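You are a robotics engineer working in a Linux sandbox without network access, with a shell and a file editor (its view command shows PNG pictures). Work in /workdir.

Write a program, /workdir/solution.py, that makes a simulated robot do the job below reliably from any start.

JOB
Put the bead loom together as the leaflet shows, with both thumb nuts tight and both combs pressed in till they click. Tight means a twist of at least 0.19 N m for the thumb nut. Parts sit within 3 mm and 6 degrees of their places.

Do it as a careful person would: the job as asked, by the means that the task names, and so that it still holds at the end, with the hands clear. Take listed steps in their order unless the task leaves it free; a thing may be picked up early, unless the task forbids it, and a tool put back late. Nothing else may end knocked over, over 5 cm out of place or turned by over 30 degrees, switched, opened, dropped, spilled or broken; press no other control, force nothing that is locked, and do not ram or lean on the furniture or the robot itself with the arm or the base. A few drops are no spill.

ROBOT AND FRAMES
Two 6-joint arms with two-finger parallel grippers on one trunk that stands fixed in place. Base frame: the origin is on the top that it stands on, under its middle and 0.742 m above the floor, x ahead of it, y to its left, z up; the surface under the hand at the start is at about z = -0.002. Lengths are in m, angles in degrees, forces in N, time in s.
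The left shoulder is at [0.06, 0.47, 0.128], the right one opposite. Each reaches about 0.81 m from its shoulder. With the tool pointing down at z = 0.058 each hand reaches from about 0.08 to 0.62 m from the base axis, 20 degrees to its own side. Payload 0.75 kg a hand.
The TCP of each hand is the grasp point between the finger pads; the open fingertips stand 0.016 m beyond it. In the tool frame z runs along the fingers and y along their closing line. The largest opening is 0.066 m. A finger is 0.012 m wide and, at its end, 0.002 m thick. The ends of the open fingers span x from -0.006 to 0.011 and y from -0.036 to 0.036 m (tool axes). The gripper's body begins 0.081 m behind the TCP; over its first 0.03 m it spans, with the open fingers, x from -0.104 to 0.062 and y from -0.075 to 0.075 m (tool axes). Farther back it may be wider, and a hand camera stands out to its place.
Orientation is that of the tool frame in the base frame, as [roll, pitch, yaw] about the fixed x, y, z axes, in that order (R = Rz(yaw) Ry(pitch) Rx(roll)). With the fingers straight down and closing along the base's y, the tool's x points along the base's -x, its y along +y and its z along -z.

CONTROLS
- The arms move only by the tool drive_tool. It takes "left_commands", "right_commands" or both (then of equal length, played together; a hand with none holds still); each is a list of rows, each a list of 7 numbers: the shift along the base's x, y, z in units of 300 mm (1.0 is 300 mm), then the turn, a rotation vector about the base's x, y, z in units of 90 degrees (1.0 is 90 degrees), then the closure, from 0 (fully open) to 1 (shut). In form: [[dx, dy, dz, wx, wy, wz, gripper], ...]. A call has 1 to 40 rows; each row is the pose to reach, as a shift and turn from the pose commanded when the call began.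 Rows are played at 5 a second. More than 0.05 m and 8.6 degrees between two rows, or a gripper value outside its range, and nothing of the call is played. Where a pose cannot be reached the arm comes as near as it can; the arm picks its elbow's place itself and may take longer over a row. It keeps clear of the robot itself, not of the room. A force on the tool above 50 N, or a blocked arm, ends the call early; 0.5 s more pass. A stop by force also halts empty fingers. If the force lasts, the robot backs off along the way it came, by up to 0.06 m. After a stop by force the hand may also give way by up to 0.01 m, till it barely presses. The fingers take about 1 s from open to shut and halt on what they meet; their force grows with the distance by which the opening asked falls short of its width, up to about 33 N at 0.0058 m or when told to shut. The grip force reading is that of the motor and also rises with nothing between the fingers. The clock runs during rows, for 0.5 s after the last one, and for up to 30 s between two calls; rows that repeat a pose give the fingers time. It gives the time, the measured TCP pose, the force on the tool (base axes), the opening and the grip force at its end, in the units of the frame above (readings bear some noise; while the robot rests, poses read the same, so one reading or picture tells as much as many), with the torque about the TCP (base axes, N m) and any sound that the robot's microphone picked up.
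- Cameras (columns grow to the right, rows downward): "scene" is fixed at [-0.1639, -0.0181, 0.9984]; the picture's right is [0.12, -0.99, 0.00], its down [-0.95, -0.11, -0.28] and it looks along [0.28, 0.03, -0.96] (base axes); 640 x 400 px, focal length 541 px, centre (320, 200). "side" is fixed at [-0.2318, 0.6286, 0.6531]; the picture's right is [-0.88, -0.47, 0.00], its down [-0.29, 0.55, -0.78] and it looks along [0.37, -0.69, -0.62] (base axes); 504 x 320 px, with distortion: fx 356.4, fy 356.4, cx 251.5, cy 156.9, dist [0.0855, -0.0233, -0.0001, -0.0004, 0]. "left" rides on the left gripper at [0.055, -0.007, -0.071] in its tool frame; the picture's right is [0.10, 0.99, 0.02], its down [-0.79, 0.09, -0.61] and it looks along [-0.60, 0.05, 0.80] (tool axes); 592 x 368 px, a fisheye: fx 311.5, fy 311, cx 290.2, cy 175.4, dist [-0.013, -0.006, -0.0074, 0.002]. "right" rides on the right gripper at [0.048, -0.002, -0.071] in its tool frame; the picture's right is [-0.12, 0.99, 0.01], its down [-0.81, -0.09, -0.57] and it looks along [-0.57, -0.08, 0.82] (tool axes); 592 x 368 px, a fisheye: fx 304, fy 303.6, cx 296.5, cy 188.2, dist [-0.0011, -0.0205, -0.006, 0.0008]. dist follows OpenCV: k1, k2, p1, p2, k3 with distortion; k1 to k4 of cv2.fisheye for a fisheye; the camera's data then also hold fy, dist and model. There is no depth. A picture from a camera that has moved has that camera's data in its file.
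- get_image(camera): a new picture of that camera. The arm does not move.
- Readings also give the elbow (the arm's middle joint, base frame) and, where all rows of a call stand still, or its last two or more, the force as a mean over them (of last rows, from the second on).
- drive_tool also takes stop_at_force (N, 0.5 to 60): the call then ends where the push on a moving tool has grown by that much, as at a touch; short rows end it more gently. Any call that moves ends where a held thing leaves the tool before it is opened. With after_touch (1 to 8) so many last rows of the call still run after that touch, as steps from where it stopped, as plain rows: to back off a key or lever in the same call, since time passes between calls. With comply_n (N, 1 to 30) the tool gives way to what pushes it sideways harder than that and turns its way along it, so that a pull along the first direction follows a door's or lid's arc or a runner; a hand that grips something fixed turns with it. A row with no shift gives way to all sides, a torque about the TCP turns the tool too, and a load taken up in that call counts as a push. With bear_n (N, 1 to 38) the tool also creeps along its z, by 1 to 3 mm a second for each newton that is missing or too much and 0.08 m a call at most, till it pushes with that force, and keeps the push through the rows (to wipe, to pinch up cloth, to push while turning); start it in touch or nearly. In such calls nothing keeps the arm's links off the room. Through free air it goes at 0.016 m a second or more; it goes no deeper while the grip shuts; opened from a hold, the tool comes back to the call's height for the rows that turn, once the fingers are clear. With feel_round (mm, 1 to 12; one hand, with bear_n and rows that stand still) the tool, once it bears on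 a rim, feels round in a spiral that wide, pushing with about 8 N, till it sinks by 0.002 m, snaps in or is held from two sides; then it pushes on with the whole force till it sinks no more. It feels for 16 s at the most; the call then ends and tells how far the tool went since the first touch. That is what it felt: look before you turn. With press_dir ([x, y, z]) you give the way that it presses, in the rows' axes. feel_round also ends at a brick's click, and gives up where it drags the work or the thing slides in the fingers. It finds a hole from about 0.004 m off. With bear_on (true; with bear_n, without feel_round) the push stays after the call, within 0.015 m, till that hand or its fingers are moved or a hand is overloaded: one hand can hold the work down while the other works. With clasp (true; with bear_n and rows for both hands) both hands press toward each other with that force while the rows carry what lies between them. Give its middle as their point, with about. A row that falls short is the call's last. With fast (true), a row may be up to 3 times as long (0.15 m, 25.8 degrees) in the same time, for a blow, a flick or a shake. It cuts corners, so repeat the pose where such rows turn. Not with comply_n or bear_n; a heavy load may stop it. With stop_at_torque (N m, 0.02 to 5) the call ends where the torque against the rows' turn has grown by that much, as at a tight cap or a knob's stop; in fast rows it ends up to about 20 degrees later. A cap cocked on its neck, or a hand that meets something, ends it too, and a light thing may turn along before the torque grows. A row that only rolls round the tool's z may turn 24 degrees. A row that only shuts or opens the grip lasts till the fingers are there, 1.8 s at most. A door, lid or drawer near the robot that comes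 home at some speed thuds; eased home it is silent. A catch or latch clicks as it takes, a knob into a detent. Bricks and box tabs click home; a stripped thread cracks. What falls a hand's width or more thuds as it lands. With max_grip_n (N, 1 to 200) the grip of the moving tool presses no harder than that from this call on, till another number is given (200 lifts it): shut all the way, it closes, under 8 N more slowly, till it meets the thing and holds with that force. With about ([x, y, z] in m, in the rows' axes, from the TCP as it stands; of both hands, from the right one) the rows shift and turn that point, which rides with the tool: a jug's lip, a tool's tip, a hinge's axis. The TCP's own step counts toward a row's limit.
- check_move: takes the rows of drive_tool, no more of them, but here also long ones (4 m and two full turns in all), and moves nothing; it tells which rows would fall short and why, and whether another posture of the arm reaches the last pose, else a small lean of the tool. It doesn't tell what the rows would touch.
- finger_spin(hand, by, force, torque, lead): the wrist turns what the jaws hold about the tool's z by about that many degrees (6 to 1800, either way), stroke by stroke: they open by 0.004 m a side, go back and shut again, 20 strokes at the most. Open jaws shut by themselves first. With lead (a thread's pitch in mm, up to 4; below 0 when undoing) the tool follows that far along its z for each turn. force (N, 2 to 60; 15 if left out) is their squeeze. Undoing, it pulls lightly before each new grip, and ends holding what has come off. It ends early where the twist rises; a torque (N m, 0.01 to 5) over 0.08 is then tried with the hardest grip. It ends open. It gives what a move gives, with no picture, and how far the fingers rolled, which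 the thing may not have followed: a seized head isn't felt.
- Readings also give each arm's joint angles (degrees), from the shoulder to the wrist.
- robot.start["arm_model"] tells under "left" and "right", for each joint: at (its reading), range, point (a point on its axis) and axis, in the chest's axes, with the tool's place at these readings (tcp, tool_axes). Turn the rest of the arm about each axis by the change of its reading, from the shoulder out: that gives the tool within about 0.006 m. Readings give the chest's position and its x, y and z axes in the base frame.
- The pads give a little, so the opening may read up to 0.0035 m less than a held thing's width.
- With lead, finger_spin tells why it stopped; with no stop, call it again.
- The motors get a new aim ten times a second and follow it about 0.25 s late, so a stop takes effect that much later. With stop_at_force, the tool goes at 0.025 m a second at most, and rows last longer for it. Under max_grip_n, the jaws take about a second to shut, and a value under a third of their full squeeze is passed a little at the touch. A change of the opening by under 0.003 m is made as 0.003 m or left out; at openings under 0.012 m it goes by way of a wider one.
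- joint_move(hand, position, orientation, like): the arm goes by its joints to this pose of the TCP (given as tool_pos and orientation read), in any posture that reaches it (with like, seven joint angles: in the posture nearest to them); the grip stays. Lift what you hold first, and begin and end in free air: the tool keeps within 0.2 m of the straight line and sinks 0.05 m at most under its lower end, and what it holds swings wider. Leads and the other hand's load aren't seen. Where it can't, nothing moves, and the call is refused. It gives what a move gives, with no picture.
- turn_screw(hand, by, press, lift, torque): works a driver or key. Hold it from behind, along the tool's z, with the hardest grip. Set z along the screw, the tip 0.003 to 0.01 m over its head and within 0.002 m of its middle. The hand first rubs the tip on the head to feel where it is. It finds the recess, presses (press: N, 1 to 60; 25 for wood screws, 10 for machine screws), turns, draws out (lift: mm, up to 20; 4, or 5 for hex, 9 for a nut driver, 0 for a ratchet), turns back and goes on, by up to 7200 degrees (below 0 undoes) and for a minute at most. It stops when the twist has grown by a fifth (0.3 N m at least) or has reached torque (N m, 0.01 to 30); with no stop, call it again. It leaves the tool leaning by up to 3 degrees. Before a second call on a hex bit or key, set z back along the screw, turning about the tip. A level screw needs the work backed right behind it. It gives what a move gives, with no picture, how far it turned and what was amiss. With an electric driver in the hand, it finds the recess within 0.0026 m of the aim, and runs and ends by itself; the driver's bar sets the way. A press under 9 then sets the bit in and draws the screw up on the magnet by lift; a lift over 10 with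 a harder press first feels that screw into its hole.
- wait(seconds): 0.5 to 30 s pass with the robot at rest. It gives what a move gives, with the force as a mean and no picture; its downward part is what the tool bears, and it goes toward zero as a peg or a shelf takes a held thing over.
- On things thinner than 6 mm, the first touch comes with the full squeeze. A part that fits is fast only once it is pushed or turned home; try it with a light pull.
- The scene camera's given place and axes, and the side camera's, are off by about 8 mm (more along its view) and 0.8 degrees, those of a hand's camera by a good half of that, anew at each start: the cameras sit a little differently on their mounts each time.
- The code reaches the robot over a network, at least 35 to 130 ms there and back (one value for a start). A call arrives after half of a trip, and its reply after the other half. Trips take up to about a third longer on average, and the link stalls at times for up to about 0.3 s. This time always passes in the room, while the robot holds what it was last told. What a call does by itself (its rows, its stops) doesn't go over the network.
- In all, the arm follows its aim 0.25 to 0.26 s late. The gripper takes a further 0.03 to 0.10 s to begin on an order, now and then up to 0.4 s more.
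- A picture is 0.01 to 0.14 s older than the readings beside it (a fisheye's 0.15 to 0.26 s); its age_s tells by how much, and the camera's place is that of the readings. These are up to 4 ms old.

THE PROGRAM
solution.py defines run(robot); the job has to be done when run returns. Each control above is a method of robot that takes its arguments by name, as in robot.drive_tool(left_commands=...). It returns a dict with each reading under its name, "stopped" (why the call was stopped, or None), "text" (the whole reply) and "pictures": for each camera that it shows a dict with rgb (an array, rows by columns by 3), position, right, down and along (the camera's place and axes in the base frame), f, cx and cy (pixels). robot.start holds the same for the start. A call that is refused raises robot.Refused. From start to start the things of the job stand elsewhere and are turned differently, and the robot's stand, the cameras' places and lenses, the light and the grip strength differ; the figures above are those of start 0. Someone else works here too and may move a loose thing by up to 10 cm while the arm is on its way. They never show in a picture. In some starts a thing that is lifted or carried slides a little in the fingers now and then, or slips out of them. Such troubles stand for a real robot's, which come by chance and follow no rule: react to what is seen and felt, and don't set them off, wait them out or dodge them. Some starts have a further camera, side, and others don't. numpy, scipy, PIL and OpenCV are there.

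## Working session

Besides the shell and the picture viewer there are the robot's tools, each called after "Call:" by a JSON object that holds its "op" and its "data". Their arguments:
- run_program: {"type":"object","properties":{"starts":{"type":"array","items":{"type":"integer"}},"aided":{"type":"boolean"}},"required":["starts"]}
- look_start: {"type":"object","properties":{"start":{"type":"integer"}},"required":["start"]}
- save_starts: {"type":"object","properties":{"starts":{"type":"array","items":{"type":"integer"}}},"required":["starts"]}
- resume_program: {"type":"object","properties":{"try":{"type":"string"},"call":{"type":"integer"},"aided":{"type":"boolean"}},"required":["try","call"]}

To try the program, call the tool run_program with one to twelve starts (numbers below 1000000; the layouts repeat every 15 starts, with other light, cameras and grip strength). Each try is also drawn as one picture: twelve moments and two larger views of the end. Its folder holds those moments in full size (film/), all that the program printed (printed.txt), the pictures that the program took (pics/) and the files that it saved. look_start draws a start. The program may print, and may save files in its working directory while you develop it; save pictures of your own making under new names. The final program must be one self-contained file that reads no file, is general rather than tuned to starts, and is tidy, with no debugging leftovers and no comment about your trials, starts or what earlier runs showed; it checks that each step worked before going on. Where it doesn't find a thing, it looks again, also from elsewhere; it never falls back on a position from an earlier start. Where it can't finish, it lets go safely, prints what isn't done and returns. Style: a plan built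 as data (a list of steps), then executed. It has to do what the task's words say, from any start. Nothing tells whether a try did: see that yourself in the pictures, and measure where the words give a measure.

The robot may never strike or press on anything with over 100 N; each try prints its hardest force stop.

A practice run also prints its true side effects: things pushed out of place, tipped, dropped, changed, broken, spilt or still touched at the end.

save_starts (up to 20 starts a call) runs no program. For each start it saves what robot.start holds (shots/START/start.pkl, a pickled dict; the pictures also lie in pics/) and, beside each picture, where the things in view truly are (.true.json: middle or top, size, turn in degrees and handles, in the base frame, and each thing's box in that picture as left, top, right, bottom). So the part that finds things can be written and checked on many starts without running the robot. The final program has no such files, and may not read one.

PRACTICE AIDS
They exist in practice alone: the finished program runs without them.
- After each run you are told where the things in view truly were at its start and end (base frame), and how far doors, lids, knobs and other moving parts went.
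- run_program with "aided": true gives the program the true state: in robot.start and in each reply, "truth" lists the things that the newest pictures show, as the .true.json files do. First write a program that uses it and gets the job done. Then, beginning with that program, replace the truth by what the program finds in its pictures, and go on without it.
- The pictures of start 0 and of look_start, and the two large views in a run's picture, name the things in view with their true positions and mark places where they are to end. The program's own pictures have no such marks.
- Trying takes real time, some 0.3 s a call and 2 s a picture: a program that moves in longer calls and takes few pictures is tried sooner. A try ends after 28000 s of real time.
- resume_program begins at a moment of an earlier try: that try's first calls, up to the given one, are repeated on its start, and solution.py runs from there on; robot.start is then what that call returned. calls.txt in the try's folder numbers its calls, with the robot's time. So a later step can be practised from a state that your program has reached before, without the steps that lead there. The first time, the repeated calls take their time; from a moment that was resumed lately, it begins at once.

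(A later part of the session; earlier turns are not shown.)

```bash
cd /workdir && cat src/d_vision.py
```

```text
# ---------------------------------------------------------------- pictures

class Picture:
    """One camera picture: its lens, its colours and its edges."""

    BINS = 8

    def __init__(self, camera, data):
        self.camera = camera
        self.rgb = np.asarray(data["rgb"], np.float32)
        self.extent = np.array(self.rgb.shape[1::-1])
        self.given = pose(np.multiply(data["position"], 1000))
        self.given[:3, :3] = Rotation.from_matrix(np.c_[data["right"], data["down"], data["along"]]).as_matrix()
        self.focal = np.array([data["f"], data.get("fy", data["f"])])
        self.centre = np.array([data["cx"], data["cy"]])
        self.fisheye = data.get("model") == "fisheye"
        self.dist = np.r_[data.get("dist", []), np.zeros(5)]
        mix = np.float32([[0.4, 0.45, 0.15], [0.6, 0, -0.6], [0.35, -0.7, 0.35]])
        smooth = cv2.GaussianBlur(self.rgb @ mix.T, (0, 0), 0.6)
        light = cv2.GaussianBlur(smooth[..., 0], (0, 0), 8)[..., None] + 40
        self.slopes = [cv2.Scharr(smooth, -1, *order) / (32 * light) for order in ((1, 0), (0, 1))]
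        self.faint = max(0.012, 2.2 * float(np.median(length(self.slopes[0][::3, ::3]))))
        self.maps = {}

    def project(self, points):
        """Pixels of points that are given in the camera's frame."""
        k = self.dist
        if self.fisheye:
            angle = np.minimum(np.arctan2(length(points[:, :2]), points[:, 2]), 1.35)
            plane = unit(points[:, :2]) * (angle * np.polyval([*k[3::-1], 1], angle ** 2))[:, None]
        else:
            plane = points[:, :2] / np.maximum(points[:, 2:], 1)
            square = np.minimum(length(plane) ** 2, 1.5)
            plane = plane * np.polyval([k[4], k[1], k[0], 1], square)[:, None]
        return plane * self.focal + self.centre

    def shows(self, pixels):
        inside = np.all((pixels > 4) & (pixels < self.extent - 5), axis=1)
        return inside & (length((pixels - self.centre) / self.focal) < (0.9 if self.fisheye else 9))

    @staticmethod
    def sample(image, pixels):
        return cv2.remap(image, np.float32(pixels), None, cv2.INTER_LINEAR)

    def erase(self, pixels, normals, hulls):
        """Rubs out the edges that run through these pixels, and all edges inside these hulls."""
        mask = np.zeros(self.rgb.shape[:2], np.uint8)
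        along = normals[:, ::-1] * [3, -3]
        cv2.polylines(mask, np.int32(np.stack([pixels - along, pixels + along], axis=1) + 0.5), False, 1, 3)
        for hull in hulls:
            cv2.fillConvexPoly(mask, cv2.convexHull(np.int32(hull)), 1)
        self.slopes, self.maps = [slope * (mask == 0)[..., None] for slope in self.slopes], {}

    def crossings(self, pixels, normals, reach):
        """The edges met along each normal: their distances and strengths (0 to 1)."""
        steps = np.arange(-reach - 0.5, reach + 0.6, 0.5)
        line = pixels[:, None] + steps[:, None] * normals[:, None]
        aside = (normals[:, ::-1] * [1.5, -1.5])[:, None]
        slope = length(sum(self.sample(image, line + k * aside) * normals[:, axis, None, None]
                           for axis, image in enumerate(self.slopes) for k in (-1, 0, 1))) / 3
        before, here, after = slope[:, :-2], slope[:, 1:-1], slope[:, 2:]
        peak = (here > before) & (here >= after)
        fine = np.where(peak, 0.25 * (after - before) / np.maximum(2 * here - before - after, 1e-9), 0)
        rival = cv2.dilate(here, np.ones((1, 11), np.uint8))
        strength = here ** 2 / (here ** 2 + self.faint ** 2) * np.sqrt(here / (rival + 1e-9))
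        return steps[1:-1] + fine, peak * strength

    def edge_map(self, slack):
        """For each direction, how well an edge is met within slack pixels, less what chance gives."""
        if slack not in self.maps:
            maps = []
            size = 2 * int(slack) + 1
            for angle in np.arange(self.BINS) * np.pi / self.BINS:
                c, s = float(np.cos(angle)), float(np.sin(angle))
                if (0, angle) not in self.maps:
                    across, along = (cv2.blur(cv2.transform((a * self.slopes[0] + b * self.slopes[1]) ** 2,
                                                            np.ones((1, 3))), (3, 3)) for a, b in ((c, s), (-s, c)))
                    self.maps[0, angle] = across / (across + 4 * along + (1.7 * self.faint) ** 2)
                near = cv2.dilate(self.maps[0, angle], cv2.getStructuringElement(cv2.MORPH_ELLIPSE, (size, size)))
                near = cv2.GaussianBlur(near, (0, 0), 0.3 + 0.6 * slack) - 0.5 * cv2.blur(near, (41, 41))
                near[[0, -1]] = near[:, [0, -1]] = 0.1
                maps.append(near)
            self.maps[slack] = np.array(maps)
        return self.maps[slack]

    def match(self, pixels, normals, slack):
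        """How well each set of pixels lies on edges with these normals."""
        bins = np.round(np.arctan2(normals[:, 1], normals[:, 0]) * self.BINS / np.pi).astype(int) % self.BINS
        spots = np.clip(pixels + 0.5, 0, np.float32(self.extent - 1)).astype(np.int32)
        return self.edge_map(slack)[bins, spots[..., 1], spots[..., 0]]


# ---------------------------------------------------------------- what is known

class Frame:
    """A pose that hangs on a parent, with six unknown numbers of correction in the filter."""

    def __init__(self, world, shape=None, name="", sized=False):
        self.world, self.shape, self.name, self.sized = world, shape, name, sized
        self.slot = world.allot(np.zeros(6))
        self.parent, self.anchor = None, np.eye(4)
        self.share = self.shown = 0
        self.lost = False

    def put(self, parent, local, spread):
        """Starts afresh from this pose in the parent's frame, as unsure as spread says."""
        self.parent, self.anchor = parent, local
        self.world.forget(self.slot, spread)

    def loosen(self, spread, pivot=(0, 0, 0)):
        """Allows for a move of unknown size; its turn is about the pivot, a point of this frame."""
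        mix = np.eye(6)
        mix[:3, 3:] = RAD * np.cross(np.eye(3), self.local[:3, :3] @ np.multiply(pivot, self.scale))
        self.world.cov[self.slot, self.slot] += mix @ np.diag(np.square(spread)) @ mix.T

    @property
    def known(self):
        return not self.lost and (self.parent is None or self.parent.known)

    @property
    def middle(self):
        return apply(self.pose, self.shape.middle * self.scale)

    @property
    def points(self):
        """Points on the shape's edges, in this frame and at true size."""
        return self.shape.outline(np.full(3, 500))[0][::3] * self.scale

    @property
    def scale(self):
        return self.world.size if self.sized else 1.0

    @property
    def local(self):
        return nudged(self.anchor, self.world.mean[self.slot])

    @property
    def pose(self):
        return self.locate()[0]

    def at(self, local):
        """The base frame's view of a pose that is given in this frame, at nominal size."""
        T = local.copy()
        T[:3, 3] *= self.scale
        return self.pose @ T

    def view(self, T):
        """The inverse of at."""
        local = inv(self.pose) @ T
        local[:3, 3] /= self.scale
        return local

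    def locate(self):
        """The pose, and its twist for each unknown of the filter."""
        local = self.local
        outer, twists = np.eye(4), np.zeros((6, len(self.world.mean)))
        if self.parent:
            outer, twists = self.parent.locate()
            if self.parent.sized:
                twists[:3, 0] += outer[:3, :3] @ local[:3, 3]
                local[:3, 3] *= self.world.size
        T = outer @ local
        twists[:, self.slot] = free_twists(outer[:3, :3], T[:3, 3])
        return T, twists


class Wrist(Frame):
    """The true place of a tool: its reading, moved by the joints' unknown errors."""

    def __init__(self, world, chain):
        super().__init__(world)
        self.chain = chain
        self.offsets = world.allot([1.5, 1.5, 1.5, 2.5, 2.5, 2.5])
        self.drift = world.allot(JOINT_DRIFT)
        self.play = world.allot(JOINT_PLAY)
        self.joints, self.solved, self.twists = chain.zero, None, None

    def read(self, joints):
        """Takes a new reading; the farther the arm has gone, the less is known of its errors."""
        gone = abs(joints - self.joints)
        self.world.forget(self.play, JOINT_PLAY, np.exp(-0.05 - gone / 0.6 - gone.max() / 8))
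        self.world.forget(self.drift, JOINT_DRIFT, np.exp(-(length(gone) / 60) ** 2 - length(gone) / 400))
        self.world.forget(self.slot, [0.3, 0.3, 0.3, 0.1, 0.1, 0.1], np.exp(-0.05 - gone.max() / 5))
        self.joints = joints

    @property
    def errors(self):
        return sum(self.world.mean[slot] for slot in (self.offsets, self.drift, self.play))

    def locate(self):
        joints = self.joints + self.errors
        if not np.array_equal(joints, self.solved):
            self.solved, (self.anchor, self.twists) = joints, self.chain.forward(joints)
        T, twists = super().locate()
        for slot in (self.offsets, self.drift, self.play):
            twists[:, slot] = self.twists
        return T, twists

    def joints_for(self, T, near, wrist=False):
        """The joint readings at which the tool truly has this pose."""
        return self.chain.solve(nudged(T, -self.world.mean[self.slot]), near + self.errors, wrist) - self.errors


class Sketch:
    """The visible edges of some things in a picture, and how they move with the unknowns."""

    def __init__(self, world, picture, things):
        camera, camera_twists = world.cameras[picture.camera].locate()
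        eye, back = camera[:3, 3], inv(camera)
        parts, self.motions = [], []
        for index, thing in enumerate(things):
            T, twists = thing.locate()
            points, steps, numbers = thing.shape.outline(apply(inv(T), eye) / thing.scale)
            arms = points @ T[:3, :3].T
            parts.append((T[:3, 3] + arms * thing.scale, steps @ T[:3, :3].T * thing.scale, arms * thing.sized,
                          numbers + 200 * index, np.full(len(points), index), np.arange(len(points))))
            self.motions.append(twists - camera_twists)
        columns = [np.concatenate(column) for column in zip(*parts)]
        points, owners = columns[0], columns[4]
        seen = picture.shows(picture.project(apply(back, points)))
        for other in world.solids():
            into = inv(other.pose)
            own = owners[seen] == (things.index(other) if other in things else -1)
            margin = np.where(own, -0.15, -0.15 if other.sized else 0.5)[:, None]
            lifted = points[seen] + unit(eye - points[seen]) * np.where(own, 0, 1.5)[:, None]
            seen[seen] = ~other.shape.hides(apply(into, eye) / other.scale, apply(into, lifted) / other.scale, margin)
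        self.points, steps, self.growth, self.edges, self.owners, self.index = [column[seen] for column in columns]
        self.pixels = picture.project(apply(back, self.points))
        self.lens = np.stack([picture.project(apply(back, self.points + 0.01 * axis)) - self.pixels
                              for axis in np.eye(3)], axis=2) / 0.01
        tangents = np.einsum("nij,nj->ni", self.lens, steps)
        self.normals = unit(tangents[:, ::-1] * [1, -1])
        self.weights = np.minimum(length(tangents) / 4, 1.5)

    def rates(self, directions):
        """How far each pixel moves along its direction for a unit of each unknown."""
        pull = np.einsum("nij,ni->nj", self.lens, np.broadcast_to(directions, self.pixels.shape))
        wrench = np.hstack([pull, np.cross(self.points, pull)])
        rates = np.vstack([wrench[self.owners == index] @ motion for index, motion in enumerate(self.motions)])
        rates[:, 0] += (pull * self.growth).sum(1)
        return rates


class Belief:
    """The mean and covariance of some unknowns."""

    def __init__(self):
        self.mean, self.cov = np.zeros(0), np.zeros((0, 0))

    def allot(self, spread):
        slot = slice(len(self.mean), len(self.mean) + len(spread))
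        self.mean, self.cov = np.pad(self.mean, (0, len(spread))), np.pad(self.cov, (0, len(spread)))
        self.forget(slot, spread)
        return slot

    def forget(self, slot, spread, keep=0.0):
        """Lets some unknowns fade toward zero with this spread; keep is the share that stays."""
        keep = np.broadcast_to(keep, len(spread))
        self.mean[slot] *= keep
        self.cov[slot] *= keep[:, None]
        self.cov[:, slot] *= keep
        self.cov[slot, slot] += np.diag((1 - keep ** 2) * np.square(spread) + 1e-8)


class World(Belief):
    """The filter of all places and errors. Its first unknown is the parts' size."""

    def __init__(self):
        super().__init__()
        self.allot([0.06])
        self.cameras, self.things = {}, []
        self.random = np.random.default_rng(0)

    @property
    def size(self):
        return 1 + self.mean[0]

    def solids(self):
        return [thing for thing in self.things if thing.parent and thing.known]

    def guesses(self, picture, things, root, count):
        """Likely corrections, in units of the spread, from a search that goes from coarse to fine."""
        sketch = Sketch(self, picture, things)
        if len(sketch.pixels) < 8:
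            return []
        _, sizes, ways = np.linalg.svd(sketch.rates(sketch.normals) @ root, full_matrices=False)
        sizes = sizes / np.sqrt(len(sketch.pixels))
        if sizes[0] < 1.2:
            return []
        ways, sizes = ways[sizes > 0.3][:9], sizes[sizes > 0.3][:9]
        total = np.cumsum(sketch.weights)
        some = np.searchsorted(total, np.linspace(0, total[-1], 160, endpoint=False))
        basis = np.stack([sketch.rates(axis)[some] @ root @ ways.T for axis in np.eye(2)], axis=1)
        basis, pixels = np.float32(basis.reshape(-1, len(sizes)).T), np.float32(sketch.pixels[some])
        slacks = [6, 3, 1.5, 0.7]
        while len(slacks) > 1 and np.prod(1 + 2 * sizes / slacks[1]) < 5000:
            slacks.pop(0)
        tries = int(np.clip(8 * np.prod(1 + 2 * sizes / slacks[0]), 500, 30000))
        crowd = 1.2 * self.random.standard_normal((tries, len(sizes)))

        def merit(trials, slack):
            moved = pixels + (np.float32(trials) @ basis).reshape(len(trials), -1, 2)
            return picture.match(moved, sketch.normals[some], slack).mean(1) - 0.003 * (trials ** 2).sum(1)

        crowd = crowd[np.argsort(-merit(crowd, slacks[0]))[:60]]
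        for slack in np.repeat(slacks, 3):
            noise = self.random.standard_normal((len(crowd), 24, len(sizes))) * np.minimum(0.5 * slack / sizes, 0.5)
            noise[:, 0] = 0
            trials = crowd[:, None] + noise
            merits = merit(trials.reshape(-1, len(sizes)), slack).reshape(len(crowd), -1)
            order = np.argsort(-merits.max(1))[:max(20, int(0.85 * len(crowd)))]
            crowd = trials[order, merits.argmax(1)[order]]
        best = []
        for guess in crowd:
            if all(length((guess - other) * sizes) > 2 for other in best):
                best.append(guess)
        return [guess @ ways for guess in best[:count]]

    def settle(self, picture, things, prior, root, guess):
        """Pulls the model's edges onto the picture's, starting from a guess."""
        information = np.eye(len(guess))
        for widths in ((2.0, 1.6, 1.3), (1.1, 0.9, 0.8), (0.7, 0.7)):
            self.mean, origin = prior + root @ guess, guess
            sketch = Sketch(self, picture, things)
            if len(sketch.pixels) < 8:
                return -np.inf, 0 * guess, np.eye(len(guess)), np.zeros((2, len(things)))
            rates = sketch.rates(sketch.normals) @ root
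            offsets, strengths = picture.crossings(sketch.pixels, sketch.normals, round(2.5 * widths[0]) + 1)
            for width in widths:
                odds = strengths * np.exp(-0.5 * ((offsets - (rates @ (guess - origin))[:, None]) / width) ** 2)
                goals = (odds * offsets).sum(1) / (odds.sum(1) + 1e-9)
                trust = sketch.weights * odds.sum(1) / (odds.sum(1) + 0.25)
                weights = trust / (0.5 * width ** 2 + 0.03 * np.bincount(sketch.edges, trust)[sketch.edges])
                information = np.eye(len(guess)) + rates.T @ (rates * weights[:, None])
                guess = np.linalg.solve(information, rates.T @ (weights * (goals + rates @ origin)))
        met, shown = (np.bincount(sketch.owners, w, len(things)) for w in (sketch.weights * odds.max(1), sketch.weights))
        merit = (met.sum() + 3) / (shown.sum() + 15) - 0.003 * min(guess @ guess, 20 + 0.3 * guess @ guess)
        self.last = sketch, goals, trust, weights  #DEV
        return merit, guess, information, np.array([met / (shown + 1e-9), shown])

    def fit(self, picture, things, least=0.4, count=3):
        """Corrects the filter by these things' edges, if enough are met; notes each one's share met."""
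        prior, root = self.mean.copy(), np.linalg.cholesky(self.cov + 1e-10 * np.eye(len(self.cov)))
        results, guess = [self.settle(picture, things, prior, root, 0 * prior)], 0 * prior
        for spread in (1, 0.5, 0.3):
            self.mean = prior + root @ guess
            starts = [guess + spread * start for start in self.guesses(picture, things, spread * root, count)]
            results += [self.settle(picture, things, prior, root, start) for start in starts]
            merit, guess, information, (shares, shown) = max(results, key=lambda result: result[0])
            if merit > 0.6:
                break
        self.mean = prior
        if merit > least:
            self.mean = prior + root @ guess
            self.cov = root @ np.linalg.solve(information, root.T)
        for thing, share, amount in zip(things, shares, shown):
            thing.share, thing.shown = share * (merit > least), amount
        self.report = merit, shares, shown, guess @ guess  #DEV
        return merit

    def save(self):
        return self.mean.copy(), self.cov.copy(), [(t.parent, t.anchor, t.share, t.shown) for t in self.things]

    def restore(self, saved):
        self.mean, self.cov = saved[0].copy(), saved[1].copy()
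        for thing, state in zip(self.things, saved[2]):
            thing.parent, thing.anchor, thing.share, thing.shown = state
```

```bash
cd /workdir && cat src/e_arm.py src/f_bench.py dev/hook.py dev/br.py dev/nut.py dev/ov.py dev/t3.py
```

```text
# ---------------------------------------------------------------- moving

class Trouble(Exception):
    """A step did not work out."""


class Lag:
    """Learns how far each joint's aim must lie beyond its goal.

    The unknowns: the offset of the commanded pose from the reckoned one (6), the joints' friction (6),
    the sag of shoulder and elbow (2) and what is left over near the present pose (6).
    """

    def __init__(self, chain):
        self.chain, self.belief = chain, Belief()
        self.offset = self.belief.allot(np.zeros(6))
        self.belief.allot(np.r_[0.25 * JOINT_STICK + 0.03, 0.04, 0.05])
        self.belief.mean[6:] = np.r_[JOINT_STICK, JOINT_SAG]
        self.local = self.belief.allot(np.zeros(6))
        self.restart(chain.zero)

    def terms(self, joints, wound):
        T, rates = self.chain.rates(joints)
        ways = inv(rates)
        return np.hstack([ways[:, :3], ways[:, 3:] @ T[:3, :3], np.diag(wound), np.diag(rates[2])[:, 1:3], np.eye(6)])

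    def at(self, joints, wound):
        return self.terms(joints, wound) @ self.belief.mean

    def restart(self, joints):
        """The robot has taken the measured pose as its command, less most of the sag."""
        T, rates = self.chain.rates(joints)
        step = -0.7 * rates[:, 1:3] @ (rates[2, 1:3] * JOINT_SAG)
        self.belief.forget(self.offset, [2.5, 2.5, 3, 0.4, 0.4, 0.2])
        self.belief.mean[self.offset] = np.r_[step[:3], step[3:] @ T[:3, :3]]

    def learn(self, aim, joints, wound, gone):
        belief, taut = self.belief, abs(wound) == 1
        belief.forget(self.local, JOINT_WANDER, np.exp(-0.15 - length(gone) / 25))
        terms = self.terms(joints, wound)[taut]
        gain = belief.cov @ terms.T @ inv(terms @ belief.cov @ terms.T + np.diag(0.6 * JOINT_WANDER[taut]) ** 2)
        belief.mean += gain @ np.clip((aim - joints)[taut] - terms @ belief.mean, -1, 1)
        belief.cov -= gain @ terms @ belief.cov


class Arm:
    """One arm, moved in true coordinates with its joints' friction and sag allowed for."""

    def __init__(self, bench, side):
        world, start = bench.world, bench.robot.start
        self.bench, self.side, self.sign = bench, side, SIDES[side]
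        self.chain = Chain(start, side)
        self.wrist = Wrist(world, self.chain)
        self.aim = self.chain.zero
        self.lag, self.wound = Lag(self.chain), np.zeros(6)
        self.opening = self.width = FULL_OPENING
        self.push = self.twist = 0
        self.load = None
        world.cameras[side] = Frame(world)
        mount = inv(self.chain.tool) @ Picture(side, start["pictures"][side]).given
        world.cameras[side].put(self.wrist, mount, [3.5, 3, 5, 0.3, 0.3, 0.35])
        self.fingers = [Frame(world, finger_shape(sign), "finger") for sign in (-1, 1)]
        world.things += self.fingers

    @property
    def pose(self):
        return self.wrist.pose

    def note(self, reply):
        rough = np.array(reply[self.side + "_joint angles"])[self.chain.used]
        self.wrist.read(self.chain.solve(read_pose(reply, self.side), rough))
        self.width = reply[self.side + "_grip_width"] * 1000
        self.push, self.twist = reply[self.side + "_contact_force"][2], reply[self.side + "_moment"][2]
        for sign, finger in zip((-1, 1), self.fingers):
            finger.put(self.wrist, flat(y=sign * self.width / 2), [0, 0.05, 0, 0, 0, 0])

    def outward(self, point):
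        """The level direction from the shoulder to a point."""
        return unit((point - self.chain.points[0]) * [1, 1, 0])

    def easy_yaw(self, point):
        x, y, _ = self.outward(point)
        return np.arctan2(y, x) / RAD + 15 * self.sign

    def elbow_out(self, T):
        """Whether the elbow swings far out to the side, where no camera sees the room."""
        swing, lean = self.wrist.joints_for(T, self.wrist.joints)[:2] * RAD
        return -UPPER_ARM * np.sin(lean) * abs(np.sin(swing)) > ELBOW_ROOM

    def tucked(self, T):
        """T, leant outward as far as it takes to keep the elbow in."""
        step = np.r_[0, 0, 0, 2 * np.cross([0, 0, 1], self.outward(T[:3, 3]))]
        return next((nudged(T, k * step) for k in range(24) if not self.elbow_out(nudged(T, k * step))), T)

    def rows(self, aims):
        """The rows that lead from the present aim through these joint angles."""
        order, closure = self.chain.forward(self.aim)[0], float(np.clip(1 - self.opening / FULL_OPENING, 0, 1))
        steps = [step_between(order, self.chain.forward(aim)[0]) for aim in aims]
        return {self.side + "_commands": [(step / np.repeat([300, 90], 3)).tolist() + [closure] for step in steps]}

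    def play(self, aims, **options):
        """Aims the joints at these angles in turn, adding rows where two lie too far apart."""
        queue = []
        for a, b in zip([self.aim] + aims, aims):
            step = step_between(self.chain.forward(a)[0], self.chain.forward(b)[0]) / (3 if options.get("fast") else 1)
            queue += list(np.linspace(a, b, int(max(length(step[:3]) / 44, length(step[3:]) / 7.8)) + 2)[1:])
        while queue:
            batch = list(itertools.takewhile(lambda aim: abs(aim - self.aim)[[0, 3, 5]].sum() < 160, queue[:40]))
            reply = self.bench.call("drive_tool", **self.rows(batch), **options)
            self.aim, queue = batch[-1], queue[len(batch):]
            if reply["stopped"] or "out of reach" in reply["text"]:
                self.aim, self.wound = self.wrist.joints, np.zeros(6)
                self.lag.restart(self.aim)
            if self.load and self.opening == 0 and (self.width < 1.5 or "left the tool" in reply["text"]):
                raise Trouble(f"the {self.load.name} slipped")
            if reply["stopped"] and "feel_round" not in options:
                raise Trouble(reply["stopped"])
        return reply

    def go(self, *goals, pace=30, swing=7, rest=1, free=True, wrist=False, **options):
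        """Moves along straight lines by pace and swing a row; a free move also learns the arm's lag."""
        here, aims, moved = self.pose, [], np.arange(6) >= 3 * wrist
        start = joints = self.wrist.joints
        kept = ~moved * (self.aim - start - self.lag.at(start, self.wound))
        for goal in goals:
            step = step_between(here, goal)
            count = int(max(length(step[:3]) / pace, length(step[3:]) / swing)) + 1
            for i in range(count):
                before, joints = joints, self.wrist.joints_for(nudged(here, step * (i + 1) / count), joints, wrist)
                self.wound = moved * np.clip(self.wound + 6 * (joints - before) / JOINT_STICK, -1, 1)
                aims.append(joints + kept + self.lag.at(joints, self.wound))
            here = goal
        self.play(aims + aims[-1:] * rest, **options)
        if free and self.push > 22:
            raise Trouble("the hand met something")
        if free:
            self.bench.log("short", step_between(self.pose, here)[:3])
            self.lag.learn(self.aim, self.wrist.joints, self.wound, joints - start)

    def way_to(self, goal):
        """Poses on the straight line to goal, turning the way round that the wrist allows."""
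        start, end = self.wrist.joints, self.wrist.joints_for(goal, self.wrist.joints)
        end[5] = wrap(end[5])
        count = int(max(length(goal[:3, 3] - self.pose[:3, 3]) / 29, abs(end - start)[3:].max() / 6.5)) + 1
        way = []
        for share in np.linspace(0, 1, count + 1)[:-1]:
            way.append(self.chain.forward(start + share * (end - start) + self.wrist.errors)[0])
            way[-1][:3, 3] = (1 - share) * self.pose[:3, 3] + share * goal[:3, 3]
        return way + [goal]

    def reaches(self, goal):
        if self.elbow_out(raised(goal, 20)):
            return False
        aims = [self.wrist.joints]
        for T in [level(T, 170) for T in self.way_to(goal)[::6]] + [goal @ flat(z=-50), raised(goal, -6)]:
            aims.append(self.wrist.joints_for(self.tucked(T), aims[-1]))
        return "short" not in self.bench.robot.check_move(**self.rows([aim + self.lag.at(aim, np.zeros(6)) for aim in aims[1:]]))["text"]

    def trim(self, goal, within, point=PAD):
        """Lines a point of the tool up with its place in goal; the wrist does it, as it sticks least."""
        for _ in range(5):
            miss, turn = apply(goal, point) - apply(self.pose, point), step_between(self.pose, goal)[5]
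            if length(miss[:2]) < within and abs(turn) < within:
                break
            self.go(nudged(self.pose, [*miss[:2], 0, 0, 0, turn]), wrist=True)

    def lower(self, goal, within):
        """Comes down to goal's height, going up again first if it has come too low."""
        for _ in range(3):
            if self.pose[2, 3] < goal[2, 3]:
                self.go(raised(goal, 10), free=False, rest=0)
            self.go(goal, pace=4)
            if abs(self.pose[2, 3] - goal[2, 3]) < within:
                break

    def press(self, force, point=PAD):
        """Leans on a point of the tool, with each joint's share such that the force goes straight down."""
        levers = self.chain.rates(self.wrist.joints + self.wrist.errors, point)[1][2]
        self.play(list(np.linspace(self.aim, self.aim - levers * JOINT_GIVE * (force - self.push), 4)[1:]))

    def grip(self, opening, **options):
        self.opening = opening
        self.play([self.aim], **options)


# ---------------------------------------------------------------- finding things

class Bench:
    """The robot, its cameras and the things in front of it."""

    def __init__(self, robot):
        self.robot, self.world = robot, World()
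        self.arms = {side: Arm(self, side) for side in SIDES}
        for arm in self.arms.values():
            arm.note(robot.start)
        self.table = Frame(self.world)
        self.table.put(None, flat(z=-3), [0, 0, 5, 0, 0, 0])
        self.base = self.add("base", base_shape(), [Rest(180)])
        self.boards = {side: self.add(side + " board", board_shape(sign), [Rest(180)]) for side, sign in SIDES.items()}
        self.parts = {}
        for side, (name, kind) in itertools.product(SIDES, KINDS.items()):
            if name != "spool" or side == "right":
                part = self.parts[side, name] = self.add(f"{side} {name}", kind.shape, kind.rests)
                part.holder = self.base if kind.holder == "base" else self.parts[side, kind.holder]
                part.seat = flat(yaw=180 * (kind.holder == "base" and side == "right")) @ flat(*kind.seat)
                part.kind, part.seated, part.fast = kind, False, False

    def add(self, name, shape, rests):
        thing = Frame(self.world, shape, name, sized=True)
        thing.rests, thing.rest = rests, rests[0]
        self.world.things.append(thing)
        return thing

    def call(self, control, **arguments):
        """Uses a control, takes the readings and listens for a comb snapping in or popping out."""
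        reply = getattr(self.robot, control)(**arguments)
        for side, arm in self.arms.items():
            arm.note(reply)
            for sound in re.findall(r"\b(?:snap|pop)\b", reply["text"].partition("heard:")[2]):
                if side + "_commands" in arguments:
                    self.parts[side, "comb"].fast = sound == "snap"
        return reply

    def picture(self, camera):
        return Picture(camera, self.robot.get_image(camera=camera)["pictures"][camera])

    def family(self, root):
        """A thing and all that rests on it."""
        children = [thing for thing in self.world.things if thing.parent is root and not thing.lost]
        return [root] + [thing for child in children for thing in self.family(child)]

    def room(self, points, ignore=()):
        """How far each point is from the table and the things on it."""
        gaps = [thing.shape.distance(apply(inv(thing.pose), points) / thing.scale) * thing.scale
                for thing in self.family(self.table)[1:] if thing not in ignore]
        return np.min(gaps + [points[:, 2] - self.table.pose[2, 3]], axis=0)

    def candidates(self, picture, thing, centre, radius):
        """Rests and poses near centre in which a lost thing's edges meet the picture's, the best first."""
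        camera, shape = self.world.cameras[picture.camera].pose, thing.shape
        eye, back = camera[:3, 3], inv(camera)
        pixel = length(eye - [*centre[:2], 20]) / picture.focal[0]
        slack = float(np.clip(round(shape.radius / pixel / 20), 1.5, 6))
        step = 1.6 * slack * pixel
        span = np.arange(0.5, radius / (14 * step) + 0.5) * 14 * step
        tiles = [xy for xy in itertools.product(np.r_[-span, span], repeat=2) if length(xy) < radius + 10 * step]
        spots = centre[:2] + np.array(tiles)[:, None] + step * (np.argwhere(np.ones((14, 14))) - 6.5)
        spots = np.c_[spots.reshape(-1, 2), np.full(spots.size // 2, 110)]
        for _ in range(20):
            spots[:, 2] -= self.room(spots)
        tint = np.log(cv2.GaussianBlur(picture.rgb, (0, 0), 2 / pixel) + 12) @ np.float32([1, 0, -1])
        bare = picture.project(apply(back, np.c_[GRID[45:150:4, 50:350:4].reshape(-1, 2), np.zeros(27 * 75)]))
        grey = np.percentile(picture.sample(tint, bare[None, picture.shows(bare)]), 30)
        odd = 0.3 * abs(np.clip((tint - float(grey) - 0.2) / 0.15, 0, 1) - shape.warm)
        found = []
        for tile in np.split(spots, len(tiles)):
            tile = tile[picture.shows(picture.project(apply(back, tile))) & (length(tile[:, :2] - centre[:2]) < radius)]
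            for rest in thing.rests if len(tile) else ():
                lying = shape.lying(rest.tipped(rest.angle))
                for yaw in np.arange(-0.5 * rest.period, 0.5 * rest.period, 1.4 * step / shape.radius / RAD):
                    T = flat(yaw=yaw + yaw_of(thing.pose)) @ lying
                    seen_from = apply(inv(T), (eye - tile.mean(0)) / thing.scale)
                    points, steps, _ = shape.outline(seen_from)
                    weights = np.cumsum(length(np.cross(steps, unit(seen_from - points))))
                    some = np.searchsorted(weights, np.linspace(0, weights[-1], 130, endpoint=False))
                    some = some[~shape.hides(seen_from, points[some], -0.15)]
                    arms, tips = (apply(T, p[some]) * thing.scale for p in (points, points + 0.1 * steps))
                    near, far = (picture.project(apply(back, tile.mean(0) + p)) for p in (arms, tips))
                    pixels = picture.project(apply(back, (tile[:, None] + arms).reshape(-1, 3))).reshape(len(tile), -1, 2)
                    doubts = picture.sample(odd, 0.5 * (pixels + pixels.mean(1, keepdims=True))[:, ::4]).mean(1)
                    scores = picture.match(pixels, (far - near)[:, ::-1] * [1, -1], slack).mean(1) - doubts
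                    T[:3, 3] = T[:3, 3] * thing.scale + tile[scores.argmax()]
                    found.append((scores.max(), rest, T, doubts[scores.argmax()]))
        best = []
        for _, rest, T, doubt in sorted(found, key=lambda entry: -entry[0])[:200]:
< truncated lines 278-282 >
...re, radius):
        """Fits a lost thing to its candidates; gives merit, rest and state of the filter, the best first."""
        before, results = self.world.save(), []
        known, back = Sketch(self.world, picture, self.world.solids()), inv(self.world.cameras[picture.camera].pose)
        small = [other for other in self.world.solids() if other.shape.radius < 50]
        picture.erase(known.pixels, known.normals, [
            picture.project(apply(back @ other.pose, np.vstack(other.shape.corners) * other.scale)) for other in small])
        for rest, T, doubt in self.candidates(picture, thing, centre, radius)[:14]:
            tumble = thing in self.parts.values()
            thing.put(self.table, self.table.view(T), np.zeros(6))
            thing.loosen([2, 2, 2, 4, 4, 4] if tumble else [6, 6, 0, 0, 0, 3], thing.shape.middle)
            thing.lost = False
            merit = self.world.fit(picture, self.family(thing), least=0.2, count=2)
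            thing.lost = True
            points = apply(thing.pose, thing.points)
            unlikely = (self.room(points) < -2.5) + 0.5 * tumble * ~picture.shows(picture.project(apply(back, points)))
            chance = 1.6 / np.sqrt(sum(member.shown for member in self.family(thing)) + 5)
            results.append((merit - doubt - 0.5 * unlikely.mean() - chance, rest, self.world.save()))
            self.world.restore(before)
        return sorted(results, key=lambda result: -result[0])

    def wood_map(self, picture):
        """A plan of the table: 1 where the picture shows wood, -1 where table, 0 where neither."""
        points = np.c_[GRID.reshape(-1, 2), np.full(GRID[..., 0].size, self.table.pose[2, 3] + 14)]
        pixels = picture.project(apply(inv(self.world.cameras[picture.camera].pose), points))
        shown = picture.shows(pixels).reshape(GRID.shape[:2])
        colour = np.log(picture.sample(cv2.GaussianBlur(picture.rgb, (0, 0), 1), pixels.reshape(GRID.shape)) + 12)
        light, warmth = colour.mean(2), colour[..., 0] - colour[..., 2]
        middle = shown & (abs(GRID[..., 0] - 150) < 170) & (abs(GRID[..., 1]) < 350)
        bare = middle & (light > np.percentile(light[middle], 60))
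        bare &= warmth <= np.median(warmth[bare])
        wood = np.clip((warmth - np.median(warmth[bare]) - 0.25) / 0.1, -1, 1)
        return np.float32(wood * shown * ((wood > 0) | (light > np.median(light[bare]) - 0.45)))

    @staticmethod
    def slab_on(plan, half, yaws, region):
        """The best place and turn of a wooden slab with these half sides, and how well it fits."""
        span = np.arange(-70, 71) * CELL
        xs, ys = np.meshgrid(span, span, indexing="ij")
        best = (-np.inf, None)
        for yaw in yaws:
            c, s = np.cos(yaw * RAD), np.sin(yaw * RAD)
            out = np.maximum(abs(c * xs + s * ys) - half[0], abs(c * ys - s * xs) - half[1])
            kernel = np.clip(-out / CELL, -1, 1) * np.where(out < -15, 0.5, out < 12)
            scores = np.where(region, cv2.filter2D(plan, -1, kernel / abs(kernel).sum(), borderType=0), -1)
            cell = np.unravel_index(scores.argmax(), scores.shape)
            if scores[cell] > best[0]:
                best = (scores[cell], flat(*GRID[cell], 0, yaw))
        return best

    def survey(self):
        """Finds the boards and the base in the fixed cameras' pictures."""
        world, start = self.world, self.robot.start
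        pictures = [Picture(name, start["pictures"][name]) for name in ("scene",) if name in start["pictures"]]
        for picture in pictures:
            world.cameras[picture.camera] = Frame(world)
            world.cameras[picture.camera].put(None, picture.given, [6, 6, 10, 0.5, 0.5, 0.5])
        plan = self.wood_map(pictures[0])
        ahead = abs(GRID[..., 0] - 170) < 130
        found = []
        for size in np.arange(0.88, 1.13, 0.04):
            boards = {side: self.slab_on(plan, size * np.array([120, 75]), range(-30, 31, 3),
                                         ahead & (abs(GRID[..., 1] - 280 * sign) < 110)) for side, sign in SIDES.items()}
            found.append((sum(score for score, _ in boards.values()), size, boards))
        _, size, boards = max(found, key=lambda entry: entry[0])
        world.forget(slice(0, 1), [0.03])
        world.mean[0] = size - 1
        for side, (_, place) in boards.items():
            self.boards[side].put(self.table, place, [15, 15, 0, 0, 0, 3])
            local = apply(inv(place), np.dstack([GRID, 0 * plan]))
            plan[(abs(local[..., 0]) < 124 * size) & (abs(local[..., 1]) < 79 * size)] = -0.5
        score, place = self.slab_on(plan, size * np.array([150, 45]), range(40, 141, 2), ahead & (abs(GRID[..., 1]) < 150))
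        self.base.put(self.table, place, [15, 15, 0, 0, 0, 4])
        for (side, _), part in self.parts.items():
            x, y, z, yaw = part.kind.home
            part.put(self.boards[side], flat(x, y * SIDES[side], z, yaw), [0.3, 0.3, 0, 0, 0, 0.3])
        for picture in pictures:
            for root in (*self.boards.values(), self.base):
                world.fit(picture, self.family(root))
        for side, arm in self.arms.items():
            world.fit(Picture(side, start["pictures"][side]), arm.fingers)


CELL = 2.5
GRID = np.dstack(np.meshgrid(np.arange(-100, 450, CELL), np.arange(-500, 500, CELL), indexing="ij"))


# ---- development logging
import pickle as _pk, time as _tm, traceback as _tb
np.set_printoptions(suppress=True,linewidth=200,precision=2)
_T=[]; _S=[]; _G={'n':0,'truth':None,'t':0}
def _log(self,*a): _T.append('    # '+' '.join(str(np.round(x,2)) if isinstance(x,(float,np.floating)) else str(x) for x in a))
Job.log=_log
class _Rec:
    def __init__(s,r): s.r=r; s.start=r.start; s.Refused=r.Refused; s.seen={}; s.truth(r.start,True)
    def truth(s,o,quiet=False):
        for t in o.get('truth') or []:
            k=(t['name'],tuple(t['centre']),t['yaw'],t['tilt'])
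            if k not in s.seen and not quiet: _T.append(f"      TRUE {k}")
            s.seen[k]=1
    def __getattr__(s,name):
        def f(**k):
            if _G['n']>1000 or _tm.time()-_G.setdefault('t0',_tm.time())>2700: raise RuntimeError('dev limit')
            _G['n']+=1; h=k.get('hand') or ('left' if 'left_commands' in k else 'right')
            a={x:(len(v) if x.endswith('commands') else v) for x,v in k.items()}
            try: o=getattr(s.r,name)(**k)
            except Exception as e: _T.append(f"{_G['n']} {name} {a} REFUSED {e}"); raise
            if name=='get_image': _T.append(f"{_G['n']} image {k['camera']} pic {len(_S)}"); _S.append(dict(data={x:v for x,v in o['pictures'][k['camera']].items() if x!='rgb'},cam=k['camera'],fits=[]))
            elif name=='check_move': _T.append(f"{_G['n']} check {o['text'][:150]}")
            else:
                extra=[l for l in o['text'].split('\n') if not l.startswith(('time','left_','right_','chest','left joints','right joints','stopped','stops so far','hardest press'))]
                _G['t']=o.get('time',_G['t']); a=' '.join(f"{x.replace('_commands','')}={v}" for x,v in a.items())
                _T.append(f"{_G['n']} {name.replace('drive_tool','')} {a} t={o.get('time')} p={o.get(h+'_tool_pos')} F={o.get(h+'_contact_force')} Mz={o.get(h+'_moment',[0]*3)[2]} w={o.get(h+'_grip_width')} {(o['stopped'] or '').replace('; the commanded pose is now the measured one',' [sync]')} {extra or ''}")
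            s.truth(o); return o
        return f
def _frames(w):
    F=list(w.things)+list(w.cameras.values())
    for f in F:
        if f.parent and f.parent not in F: F.append(f.parent)
    return F
def _state(w,cov):
    return dict(mean=w.mean.copy(),cov=np.linalg.cholesky(w.cov+1e-10*np.eye(len(w.cov)))[np.tril_indices(len(w.cov))].astype(np.float32) if cov else None,
        frames={f.slot.start:(f.parent.slot.start if f.parent else None,f.anchor.copy(),getattr(f,'joints',None)) for f in _frames(w)})
_fit=World.fit
def _fit2(w,picture,things,*a,**k):
    first=bool(_S) and not _S[-1]['fits']; before=_state(w,first); t=_tm.time()
    m=_fit(w,picture,things,*a,**k); r=w.report
    if _S and len(_S[-1]['fits'])<4: _S[-1]['fits'].append(([f.name for f in things],before))
    if _S: _S[-1]['after']=_state(w,False)
    _T.append(f"      fit {r[0]:.2f} chi {r[3]:.0f} s={w.size:.3f} "+' '.join(f"{f.name.replace('right ','R').replace('left ','L')}:{s:.2f}/{n:.0f}" for f,s,n in zip(things,r[1],r[2]) if n>3)+f" ({_tm.time()-t:.1f}s)")
    return m
World.fit=_fit2
_J=[]; _go=Arm.go
def _go2(a,*g,**k):
    q=a.wrist.joints.copy(); r=_go(a,*g,**k); _J.append((_G['n'],a.side,k,q,a.wrist.joints.copy(),a.aim.copy(),a.wound.copy(),None)); return r
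Arm.go=_go2
_run=run
def run(robot):
    t=_tm.time()
    try: _run(_Rec(robot))
    except Exception: _T.append(_tb.format_exc()); print(_T[-1][-600:])
    finally:
        open('trace.txt','w').write('\n'.join(_T)+'\n')
        st={k:v for k,v in robot.start.items() if k!='pictures'}; st['pictures']={c:{x:v for x,v in p.items() if x!='rgb'} for c,p in robot.start['pictures'].items()}
        _pk.dump((st,_S),open('snap.pkl','wb')); _pk.dump(_J,open('joints.pkl','wb')); print('real',round(_tm.time()-t))
# brief trace: br.py run from to  -> compact
import sys,re,glob
d=sorted(glob.glob(f'/workdir/runs/*{sys.argv[1]}'))[-1]; L=re.sub(r"(, )?['\"]hardest press[^\]]*?['\"](?=[,\]])",'',open(d+'/trace.txt').read()).replace('[]','').split('\n'); opt=sys.argv[4] if len(sys.argv)>4 else ''
a=next(i for i,l in enumerate(L) if re.search(sys.argv[2],l)); b=next((i for i,l in enumerate(L) if i>a and re.search(sys.argv[3],l)),len(L))
out=[]
def nums(s): return re.sub(r'(-?\d+\.\d*)',lambda m:f'{float(m.group(1)):.1f}',re.sub(r'\s+',' ',s).replace('[ ','[').replace(' ]',']'))
for l in L[a:b]:
    s=l.strip()
    if s.startswith('# '):
        if s.startswith('# short') and 's' not in opt: continue
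        if s.startswith('# at') and 'a' not in opt: continue
        out.append(('\n' if re.match('# (STEP|sweep|TROUBLE)',s) else '')+nums(s[2:]))
    elif s.startswith('TRUE'):
        m=re.match(r"TRUE \('(.*?)', \((.*?)\), (.*?), (.*?)\)",s)
        if 'T' in opt or ('B' in opt and 'base' in m.group(1)): out.append(f"<{m.group(1).split()[-1]} {','.join(str(round(float(x)*1e3)) for x in m.group(2).split(','))} {float(m.group(3)):.0f} {m.group(4)}>")
    elif s.startswith('fit'):
        if 'f' in opt: out.append(s)
    elif ' image ' in s: out.append('P'+s.split()[-1])
    elif re.match(r'\d+ check',s): out.append('c')
    elif re.match(r'\d+ ',s):
        m=re.match(r'(\d+) +(\S+)(.*?) t=\S+ p=\[(.*?)\] F=\[(.*?)\] Mz=(\S+) w=(\S+) (.*)',s+' ')
        if not m: out.append(s[:200]); continue
        n,h,o,p,F,Mz,w,rest=m.groups(); rest=re.sub(r'stopped in row (\d+) \(\w+ hand\): ',r'STOP\1 ',rest).strip()[:90]
        if 'v' in opt: out.append(f"\n{n}:{h.split('=')[-1]}{o} ({','.join(f'{float(x)*1e3:.1f}' for x in p.split(','))}) F({','.join(f'{float(x):.0f}' for x in F.split(','))}) M{Mz} w{float(w)*1e3:.1f} {rest}")
        elif 'torque' in o: out.append(f"{n}:M{Mz} w{float(w)*1e3:.1f} {rest}".strip())
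        elif 'bear' in o or rest: out.append(f"{n}:{o.strip()} F{F.split(',')[2]} {rest}".strip())
    else: out.append(s)
print(' | '.join(out))
import sys,re,glob
d=sorted(glob.glob(f'/workdir/runs/*{sys.argv[1]}'))[-1]; L=open(d+'/trace.txt').read().split('\n'); N=int(sys.argv[2]) if len(sys.argv)>2 else 900
for side in ('right','left'):
    a=[i for i,l in enumerate(L) if f'STEP tighten {side}' in l]
    if not a: continue
    out=''; nut=base=''
    for l in L[a[0]+1:]:
        if '# STEP' in l: break
        s=l.strip(); f=re.findall(r'-?\d+\.?\d*',s)
        if s.startswith("TRUE ('loom base"): base=f"{float(f[0])*1e3:.0f},{float(f[1])*1e3:.0f},{float(f[3]):.0f}"
        if s.startswith('# sweep'): out+=f"\n [{base}] sw{f[0]} h{float(f[1]):.1f} dz{float(f[4]):.0f}: "
        if s.startswith('# spin'): out+=f"s{float(f[0])*100:.0f} "
        if s.startswith('# wring'): out+=f"{float(f[0])*100:.0f} "
        if s.startswith('# at'): out+='|'
        if s.startswith('# TROUBLE'): out+=s[:70]
    print(side,out[:N])
from lib import *
from PIL import Image
class Run:
    def __init__(s,run):
        s.dir=sorted(glob.glob(f'/workdir/runs/*{run}'))[-1]; s.start,s.S=pickle.load(open(s.dir+'/snap.pkl','rb'))
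        for c,p in s.start['pictures'].items(): p['rgb']=np.array(Image.open(f'{s.dir}/pics/000_{c}.png').convert('RGB'))
        s.files=sorted((f for f in glob.glob(s.dir+'/pics/*.png') if '/000_' not in f),key=lambda f:int(os.path.basename(f).split('_')[0]))
        s.job=j=Job(s); s.w=w=j.world
        for c in('scene','side'):
            if len(w.mean)<len([x for x in s.S if 'after' in x][0]['after']['mean']): w.cameras[c]=Frame(w)
        s.F={f.slot.start:f for f in w.things+list(w.cameras.values())+[j.table]+[a.wrist for a in j.arms.values()]}
        s.n={f.name:f for f in w.things}
    def pic(s,i): return Picture(s.S[i]['cam'],dict(s.S[i]['data'],rgb=np.array(Image.open(s.files[i]).convert('RGB'))))
    def load(s,st):
        w=s.w; w.mean=st['mean'].copy()
        if st['cov'] is not None:
            L=np.zeros((len(w.mean),)*2); L[np.tril_indices(len(L))]=st['cov']; w.cov=L@L.T
        for k,(p,a,q) in st['frames'].items():
            f=s.F[k]; f.parent=s.F.get(p); f.anchor=a
            if q is not None: f.joints=q; f.solved=None
    def after(s,i):
        while 'after' not in s.S[i]: i-=1
        s.load(s.S[i]['after'])
if __name__=='__main__':
    r=Run(sys.argv[1]); idx=list(eval(sys.argv[2])); ims=[]; mode=sys.argv[3] if len(sys.argv)>3 else ''
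    for i in idx:
        p=r.pic(i)
        if 'after' in r.S[i] and 'r' not in mode:
            r.load(r.S[i]['fits'][0][1] if 'b' in mode else r.S[i]['after']); im=draw(r.w,p)
        else: im=cv2.resize(p.rgb.astype(np.uint8),None,fx=2,fy=2,interpolation=cv2.INTER_CUBIC)
        ims.append(im[60:500,300:880] if 'z' in mode else im)
    mont(ims,min(len(ims),3 if len(ims)!=4 else 2),'/tmp/m.jpg',1 if 'z' in mode else .55,labels=idx)
from ov import *
def test(r,i,name,radius=170,off=(40,30,0),show=None):
    j,w=r.job,r.w; pic=r.pic(i); r.load(r.S[i]['fits'][0][1]); w.fit(pic,j.family(j.table)[1:])
    t=r.n[name]; mid=t.middle; T0=t.pose; t.lost=True; t0=time.time()
    res=j.search(pic,t,mid+off,radius); out=[]; seen=[]
    for k,(m,rest,st) in enumerate(res):
        w.restore(st); d=length(t.middle-mid)
        if k==0 and show is not None: t.lost=False; show.append(draw(w,pic,[t])); t.lost=True
        if not any(length(t.middle-x)<6 and a==rest.angle for x,a in seen): out.append(f"{m:.2f} d{d:.0f} a{rest.angle}"); seen.append((t.middle,rest.angle))
    t.lost=False; print(i,name,' | '.join(out[:4]),f'{time.time()-t0:.0f}s',flush=True)
if __name__=='__main__':
    r=Run(sys.argv[1]); ims=[]
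    for a in eval(sys.argv[2]): test(r,*a,show=ims)
    mont(ims,min(3,len(ims)),'/tmp/m.jpg',.5)
```

```bash
cd /workdir && for s in 5 6 8 9; do echo "== $s"; python3 dev/nut.py 012_start$s 1500; done
```

```text
== 5
right 
 [] sw48 h5.7 dz15: |s-3 |s5 |s-3 |s2 |s-2 
 [122,-8,-97] sw40 h4.6 dz1: |s0 |s-1 |s0 |s-1 |s-1 
 [122,-8,-97] sw28 h3.6 dz1: |s1 |s-1 |s-1 |s-2 |s-6 
 [123,-9,-96] sw28 h2.8 dz2: |s0 |s0 |s-2 |s-3 |s-5 
 [123,-8,-97] sw28 h2.0 dz2: |s-4 |s-3 |s0 |s4 |s-2 
 [123,-8,-97] sw28 h1.4 dz-1: |s-1 |s0 |2 5 1 0 |1 0 1 0 |8 1 0 0 2 
 [123,-7,-97] sw28 h0.4 dz-1: |2 2 -1 -5 |3 4 0 16 20 |32 30 24 28 40 
left 
 [] sw48 h6.1 dz15: |s-1 |s-3 |s3 |s-5 |s-4 
 [121,-7,-96] sw40 h4.9 dz2: |s-5 |s-3 |s-3 |s-4 |s3 
 [121,-7,-96] sw40 h4.0 dz0: |s-2 |s3 |s-1 |s3 |s-1 
 [120,-6,-96] sw28 h2.9 dz2: |s-4 |s-8 |s-5 |s1 |s-4 
 [119,-5,-96] sw28 h2.0 dz1: |s-5 |s-2 |s2 |s0 |s-7 
 [119,-5,-96] sw28 h1.4 dz1: |s-6 |s-4 |3 -3 -2 -2 |4 -1 -2 -2 |-2 0 2 15 33 
== 6
right 
 [] sw44 h6.3 dz14: |s4 |s1 |s-1 |s-2 |s5 
 [118,21,-87] sw40 h6.2 dz2: |s4 |s0 |s2 |s-3 |s0 
 [118,25,-87] sw40 h5.2 dz3: |s2 |s3 |s3 |s-1 |s-2 
 [117,26,-88] sw24 h3.9 dz3: |s4 |s4 |s-1 |s-3 |s6 
 [116,28,-88] sw24 h3.1 dz1: |s0 |s0 |s2 |s3 |s7 
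 [116,29,-88] sw24 h2.5 dz2: |s3 |s3 |s-1 |s4 |s5 
 [116,31,-88] sw24 h1.8 dz1: |s6 |s6 |s4 |s0 |s0 
 [117,31,-88] sw24 h1.1 dz1: |7 4 3 1 |0 -3 1 -2 |3 -1 0 -1 |4 6 0 2 |-2 -1 -3 0 
 [117,33,-89] sw28 h0.6 dz1: |-2 3 -3 -1 9 |18 19 12 26 18 13 |19 34 27 22 23 7 |7 26 29 24 19 8 11 |16 18 14 36 28 21 
 [125,32,-98] sw24 h0.5 dz0: |19 18 23 31 25 |16 22 15 24 |18 21 3 23 6 |19 30 34 28 16 25 |18 37 45 # TROUBLE the base is not where it was
left 
 [] sw44 h6.9 dz12: |s4 |s5 |s3 |s5 |s8 
 [134,24,-122] sw44 h6.5 dz-3: |s7 |s6 |s9 |s6 |s9 
 [133,25,-123] sw44 h5.2 dz-6: |s4 |s8 |s-1 |s2 |s3 
 [132,27,-122] sw24 h3.9 dz0: |s-1 |s4 |s9 |s0 |s4 
 [134,26,-123] sw24 h3.5 dz-0: |s4 |s3 |s6 |s2 |s3 
 [133,29,-123] sw24 h2.9 dz0: |s8 |s10 |s6 |s4 |s3 
 [134,30,-123] sw24 h2.3 dz1: |s6 |s7 |s1 |s4 |s10 
 [136,32,-123] sw24 h1.8 dz1: |s7 |s3 |s1 |s1 |s3 
 [136,34,-123] sw24 h1.2 dz2: |2 -3 0 3 |1 14 20 32 26 25 25 |9 39 
== 8
right 
 [] sw36 h4.9 dz17: |s0 |s-1 |s-1 |s0 |s0 
 [165,-30,-114] sw36 h5.3 dz-1: |s2 |s2 |s0 |s4 |s6 
 [166,-31,-114] sw36 h4.8 dz-0: |s-1 |s1 |s0 |s-2 |s0 
 [165,-32,-115] sw36 h3.9 dz1: |s2 |s-2 |s0 |s0 |s0 
 [164,-31,-115] sw36 h2.9 dz2: |s2 |s0 |s5 |s-1 |s4 
 [163,-33,-116] sw36 h1.9 dz1: |s0 |s1 |s-1 |s1 |4 0 -4 -1 4 1 
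 [162,-34,-117] sw36 h1.2 dz1: |s3 |0 -1 0 0 -1 -2 |2 -1 0 0 1 9 |8 -4 -5 0 1 6 |13 5 -5 -2 3 1 
 [162,-34,-117] sw36 h-0.2 dz1: |4 -1 0 -1 -1 3 |13 23 36 37 39 
left 
 [] sw44 h7.6 dz17: |s1 |s0 |s5 |s-1 |s0 
 [163,-34,-118] sw36 h6.0 dz2: |s3 |s5 |s0 |s0 |s3 
 [164,-32,-118] sw36 h5.3 dz-0: |s3 |s2 |s7 |s6 |s2 
 [164,-31,-118] sw36 h4.3 dz-0: |s-2 |s1 |s-1 |s-4 |s2 
 [165,-31,-119] sw36 h3.3 dz1: |s-2 |s1 |s-4 |s3 |s5 
 [165,-30,-119] sw36 h2.3 dz2: |s2 |s5 |s7 |s9 |s7 
 [165,-29,-119] sw36 h1.4 dz0: |s1 |s0 |0 -3 6 4 -1 -5 |5 0 1 -4 -2 2 |8 -1 5 0 -2 -1 
 [165,-29,-119] sw36 h0.5 dz1: |10 27 41 
== 9
right 
 [] sw40 h7.1 dz16: |s1 |s3 |s5 |s4 |s2 
 [171,-4,-66] sw40 h6.5 dz2: |s0 |s6 |s4 |s3 |s4 
 [172,-3,-66] sw40 h5.1 dz2: |s-2 |s-2 |s1 |s1 |s2 
 [173,-5,-66] sw40 h4.4 dz3: |s3 |s2 |s0 |s-3 |s2 
 [173,-6,-66] sw36 h3.3 dz1: |s0 |s2 |s-2 |s2 |s0 
 [173,-7,-67] sw36 h2.1 dz2: |s5 |s2 |s6 |s5 |s1 
 [172,-8,-67] sw36 h1.3 dz1: |s3 |7 2 2 -2 3 3 |-3 2 3 -3 2 -1 |8 1 1 1 2 3 |5 2 26 29 34 28 25 32 29 
 [174,-6,-66] sw36 h0.1 dz0: |33 32 27 21 32 36 38 35 
left 
 [] sw40 h7.2 dz15: |s1 |s0 |s2 |s-1 |s2 
 [] sw40 h6.8 dz1: |s1 |s2 |s5 |s3 |s5 
 [] sw40 h5.8 dz2: |s0 |s1 |s0 |s-4 |s3 
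 [] sw40 h4.9 dz2: |s4 |s10 |s5 |s1 |s-2 
 [172,-6,-67] sw36 h4.0 dz0: |s-2 |s1 |s1 |s0 |s1 
 [172,-6,-67] sw36 h3.0 dz2: |s2 |s-1 |s2 |s3 |s2 
 [171,-5,-67] sw36 h1.8 dz2: |s1 |s0 |s0 |1 4 4 3 0 5 |-1 3 28 24 20 30 34 31 
```

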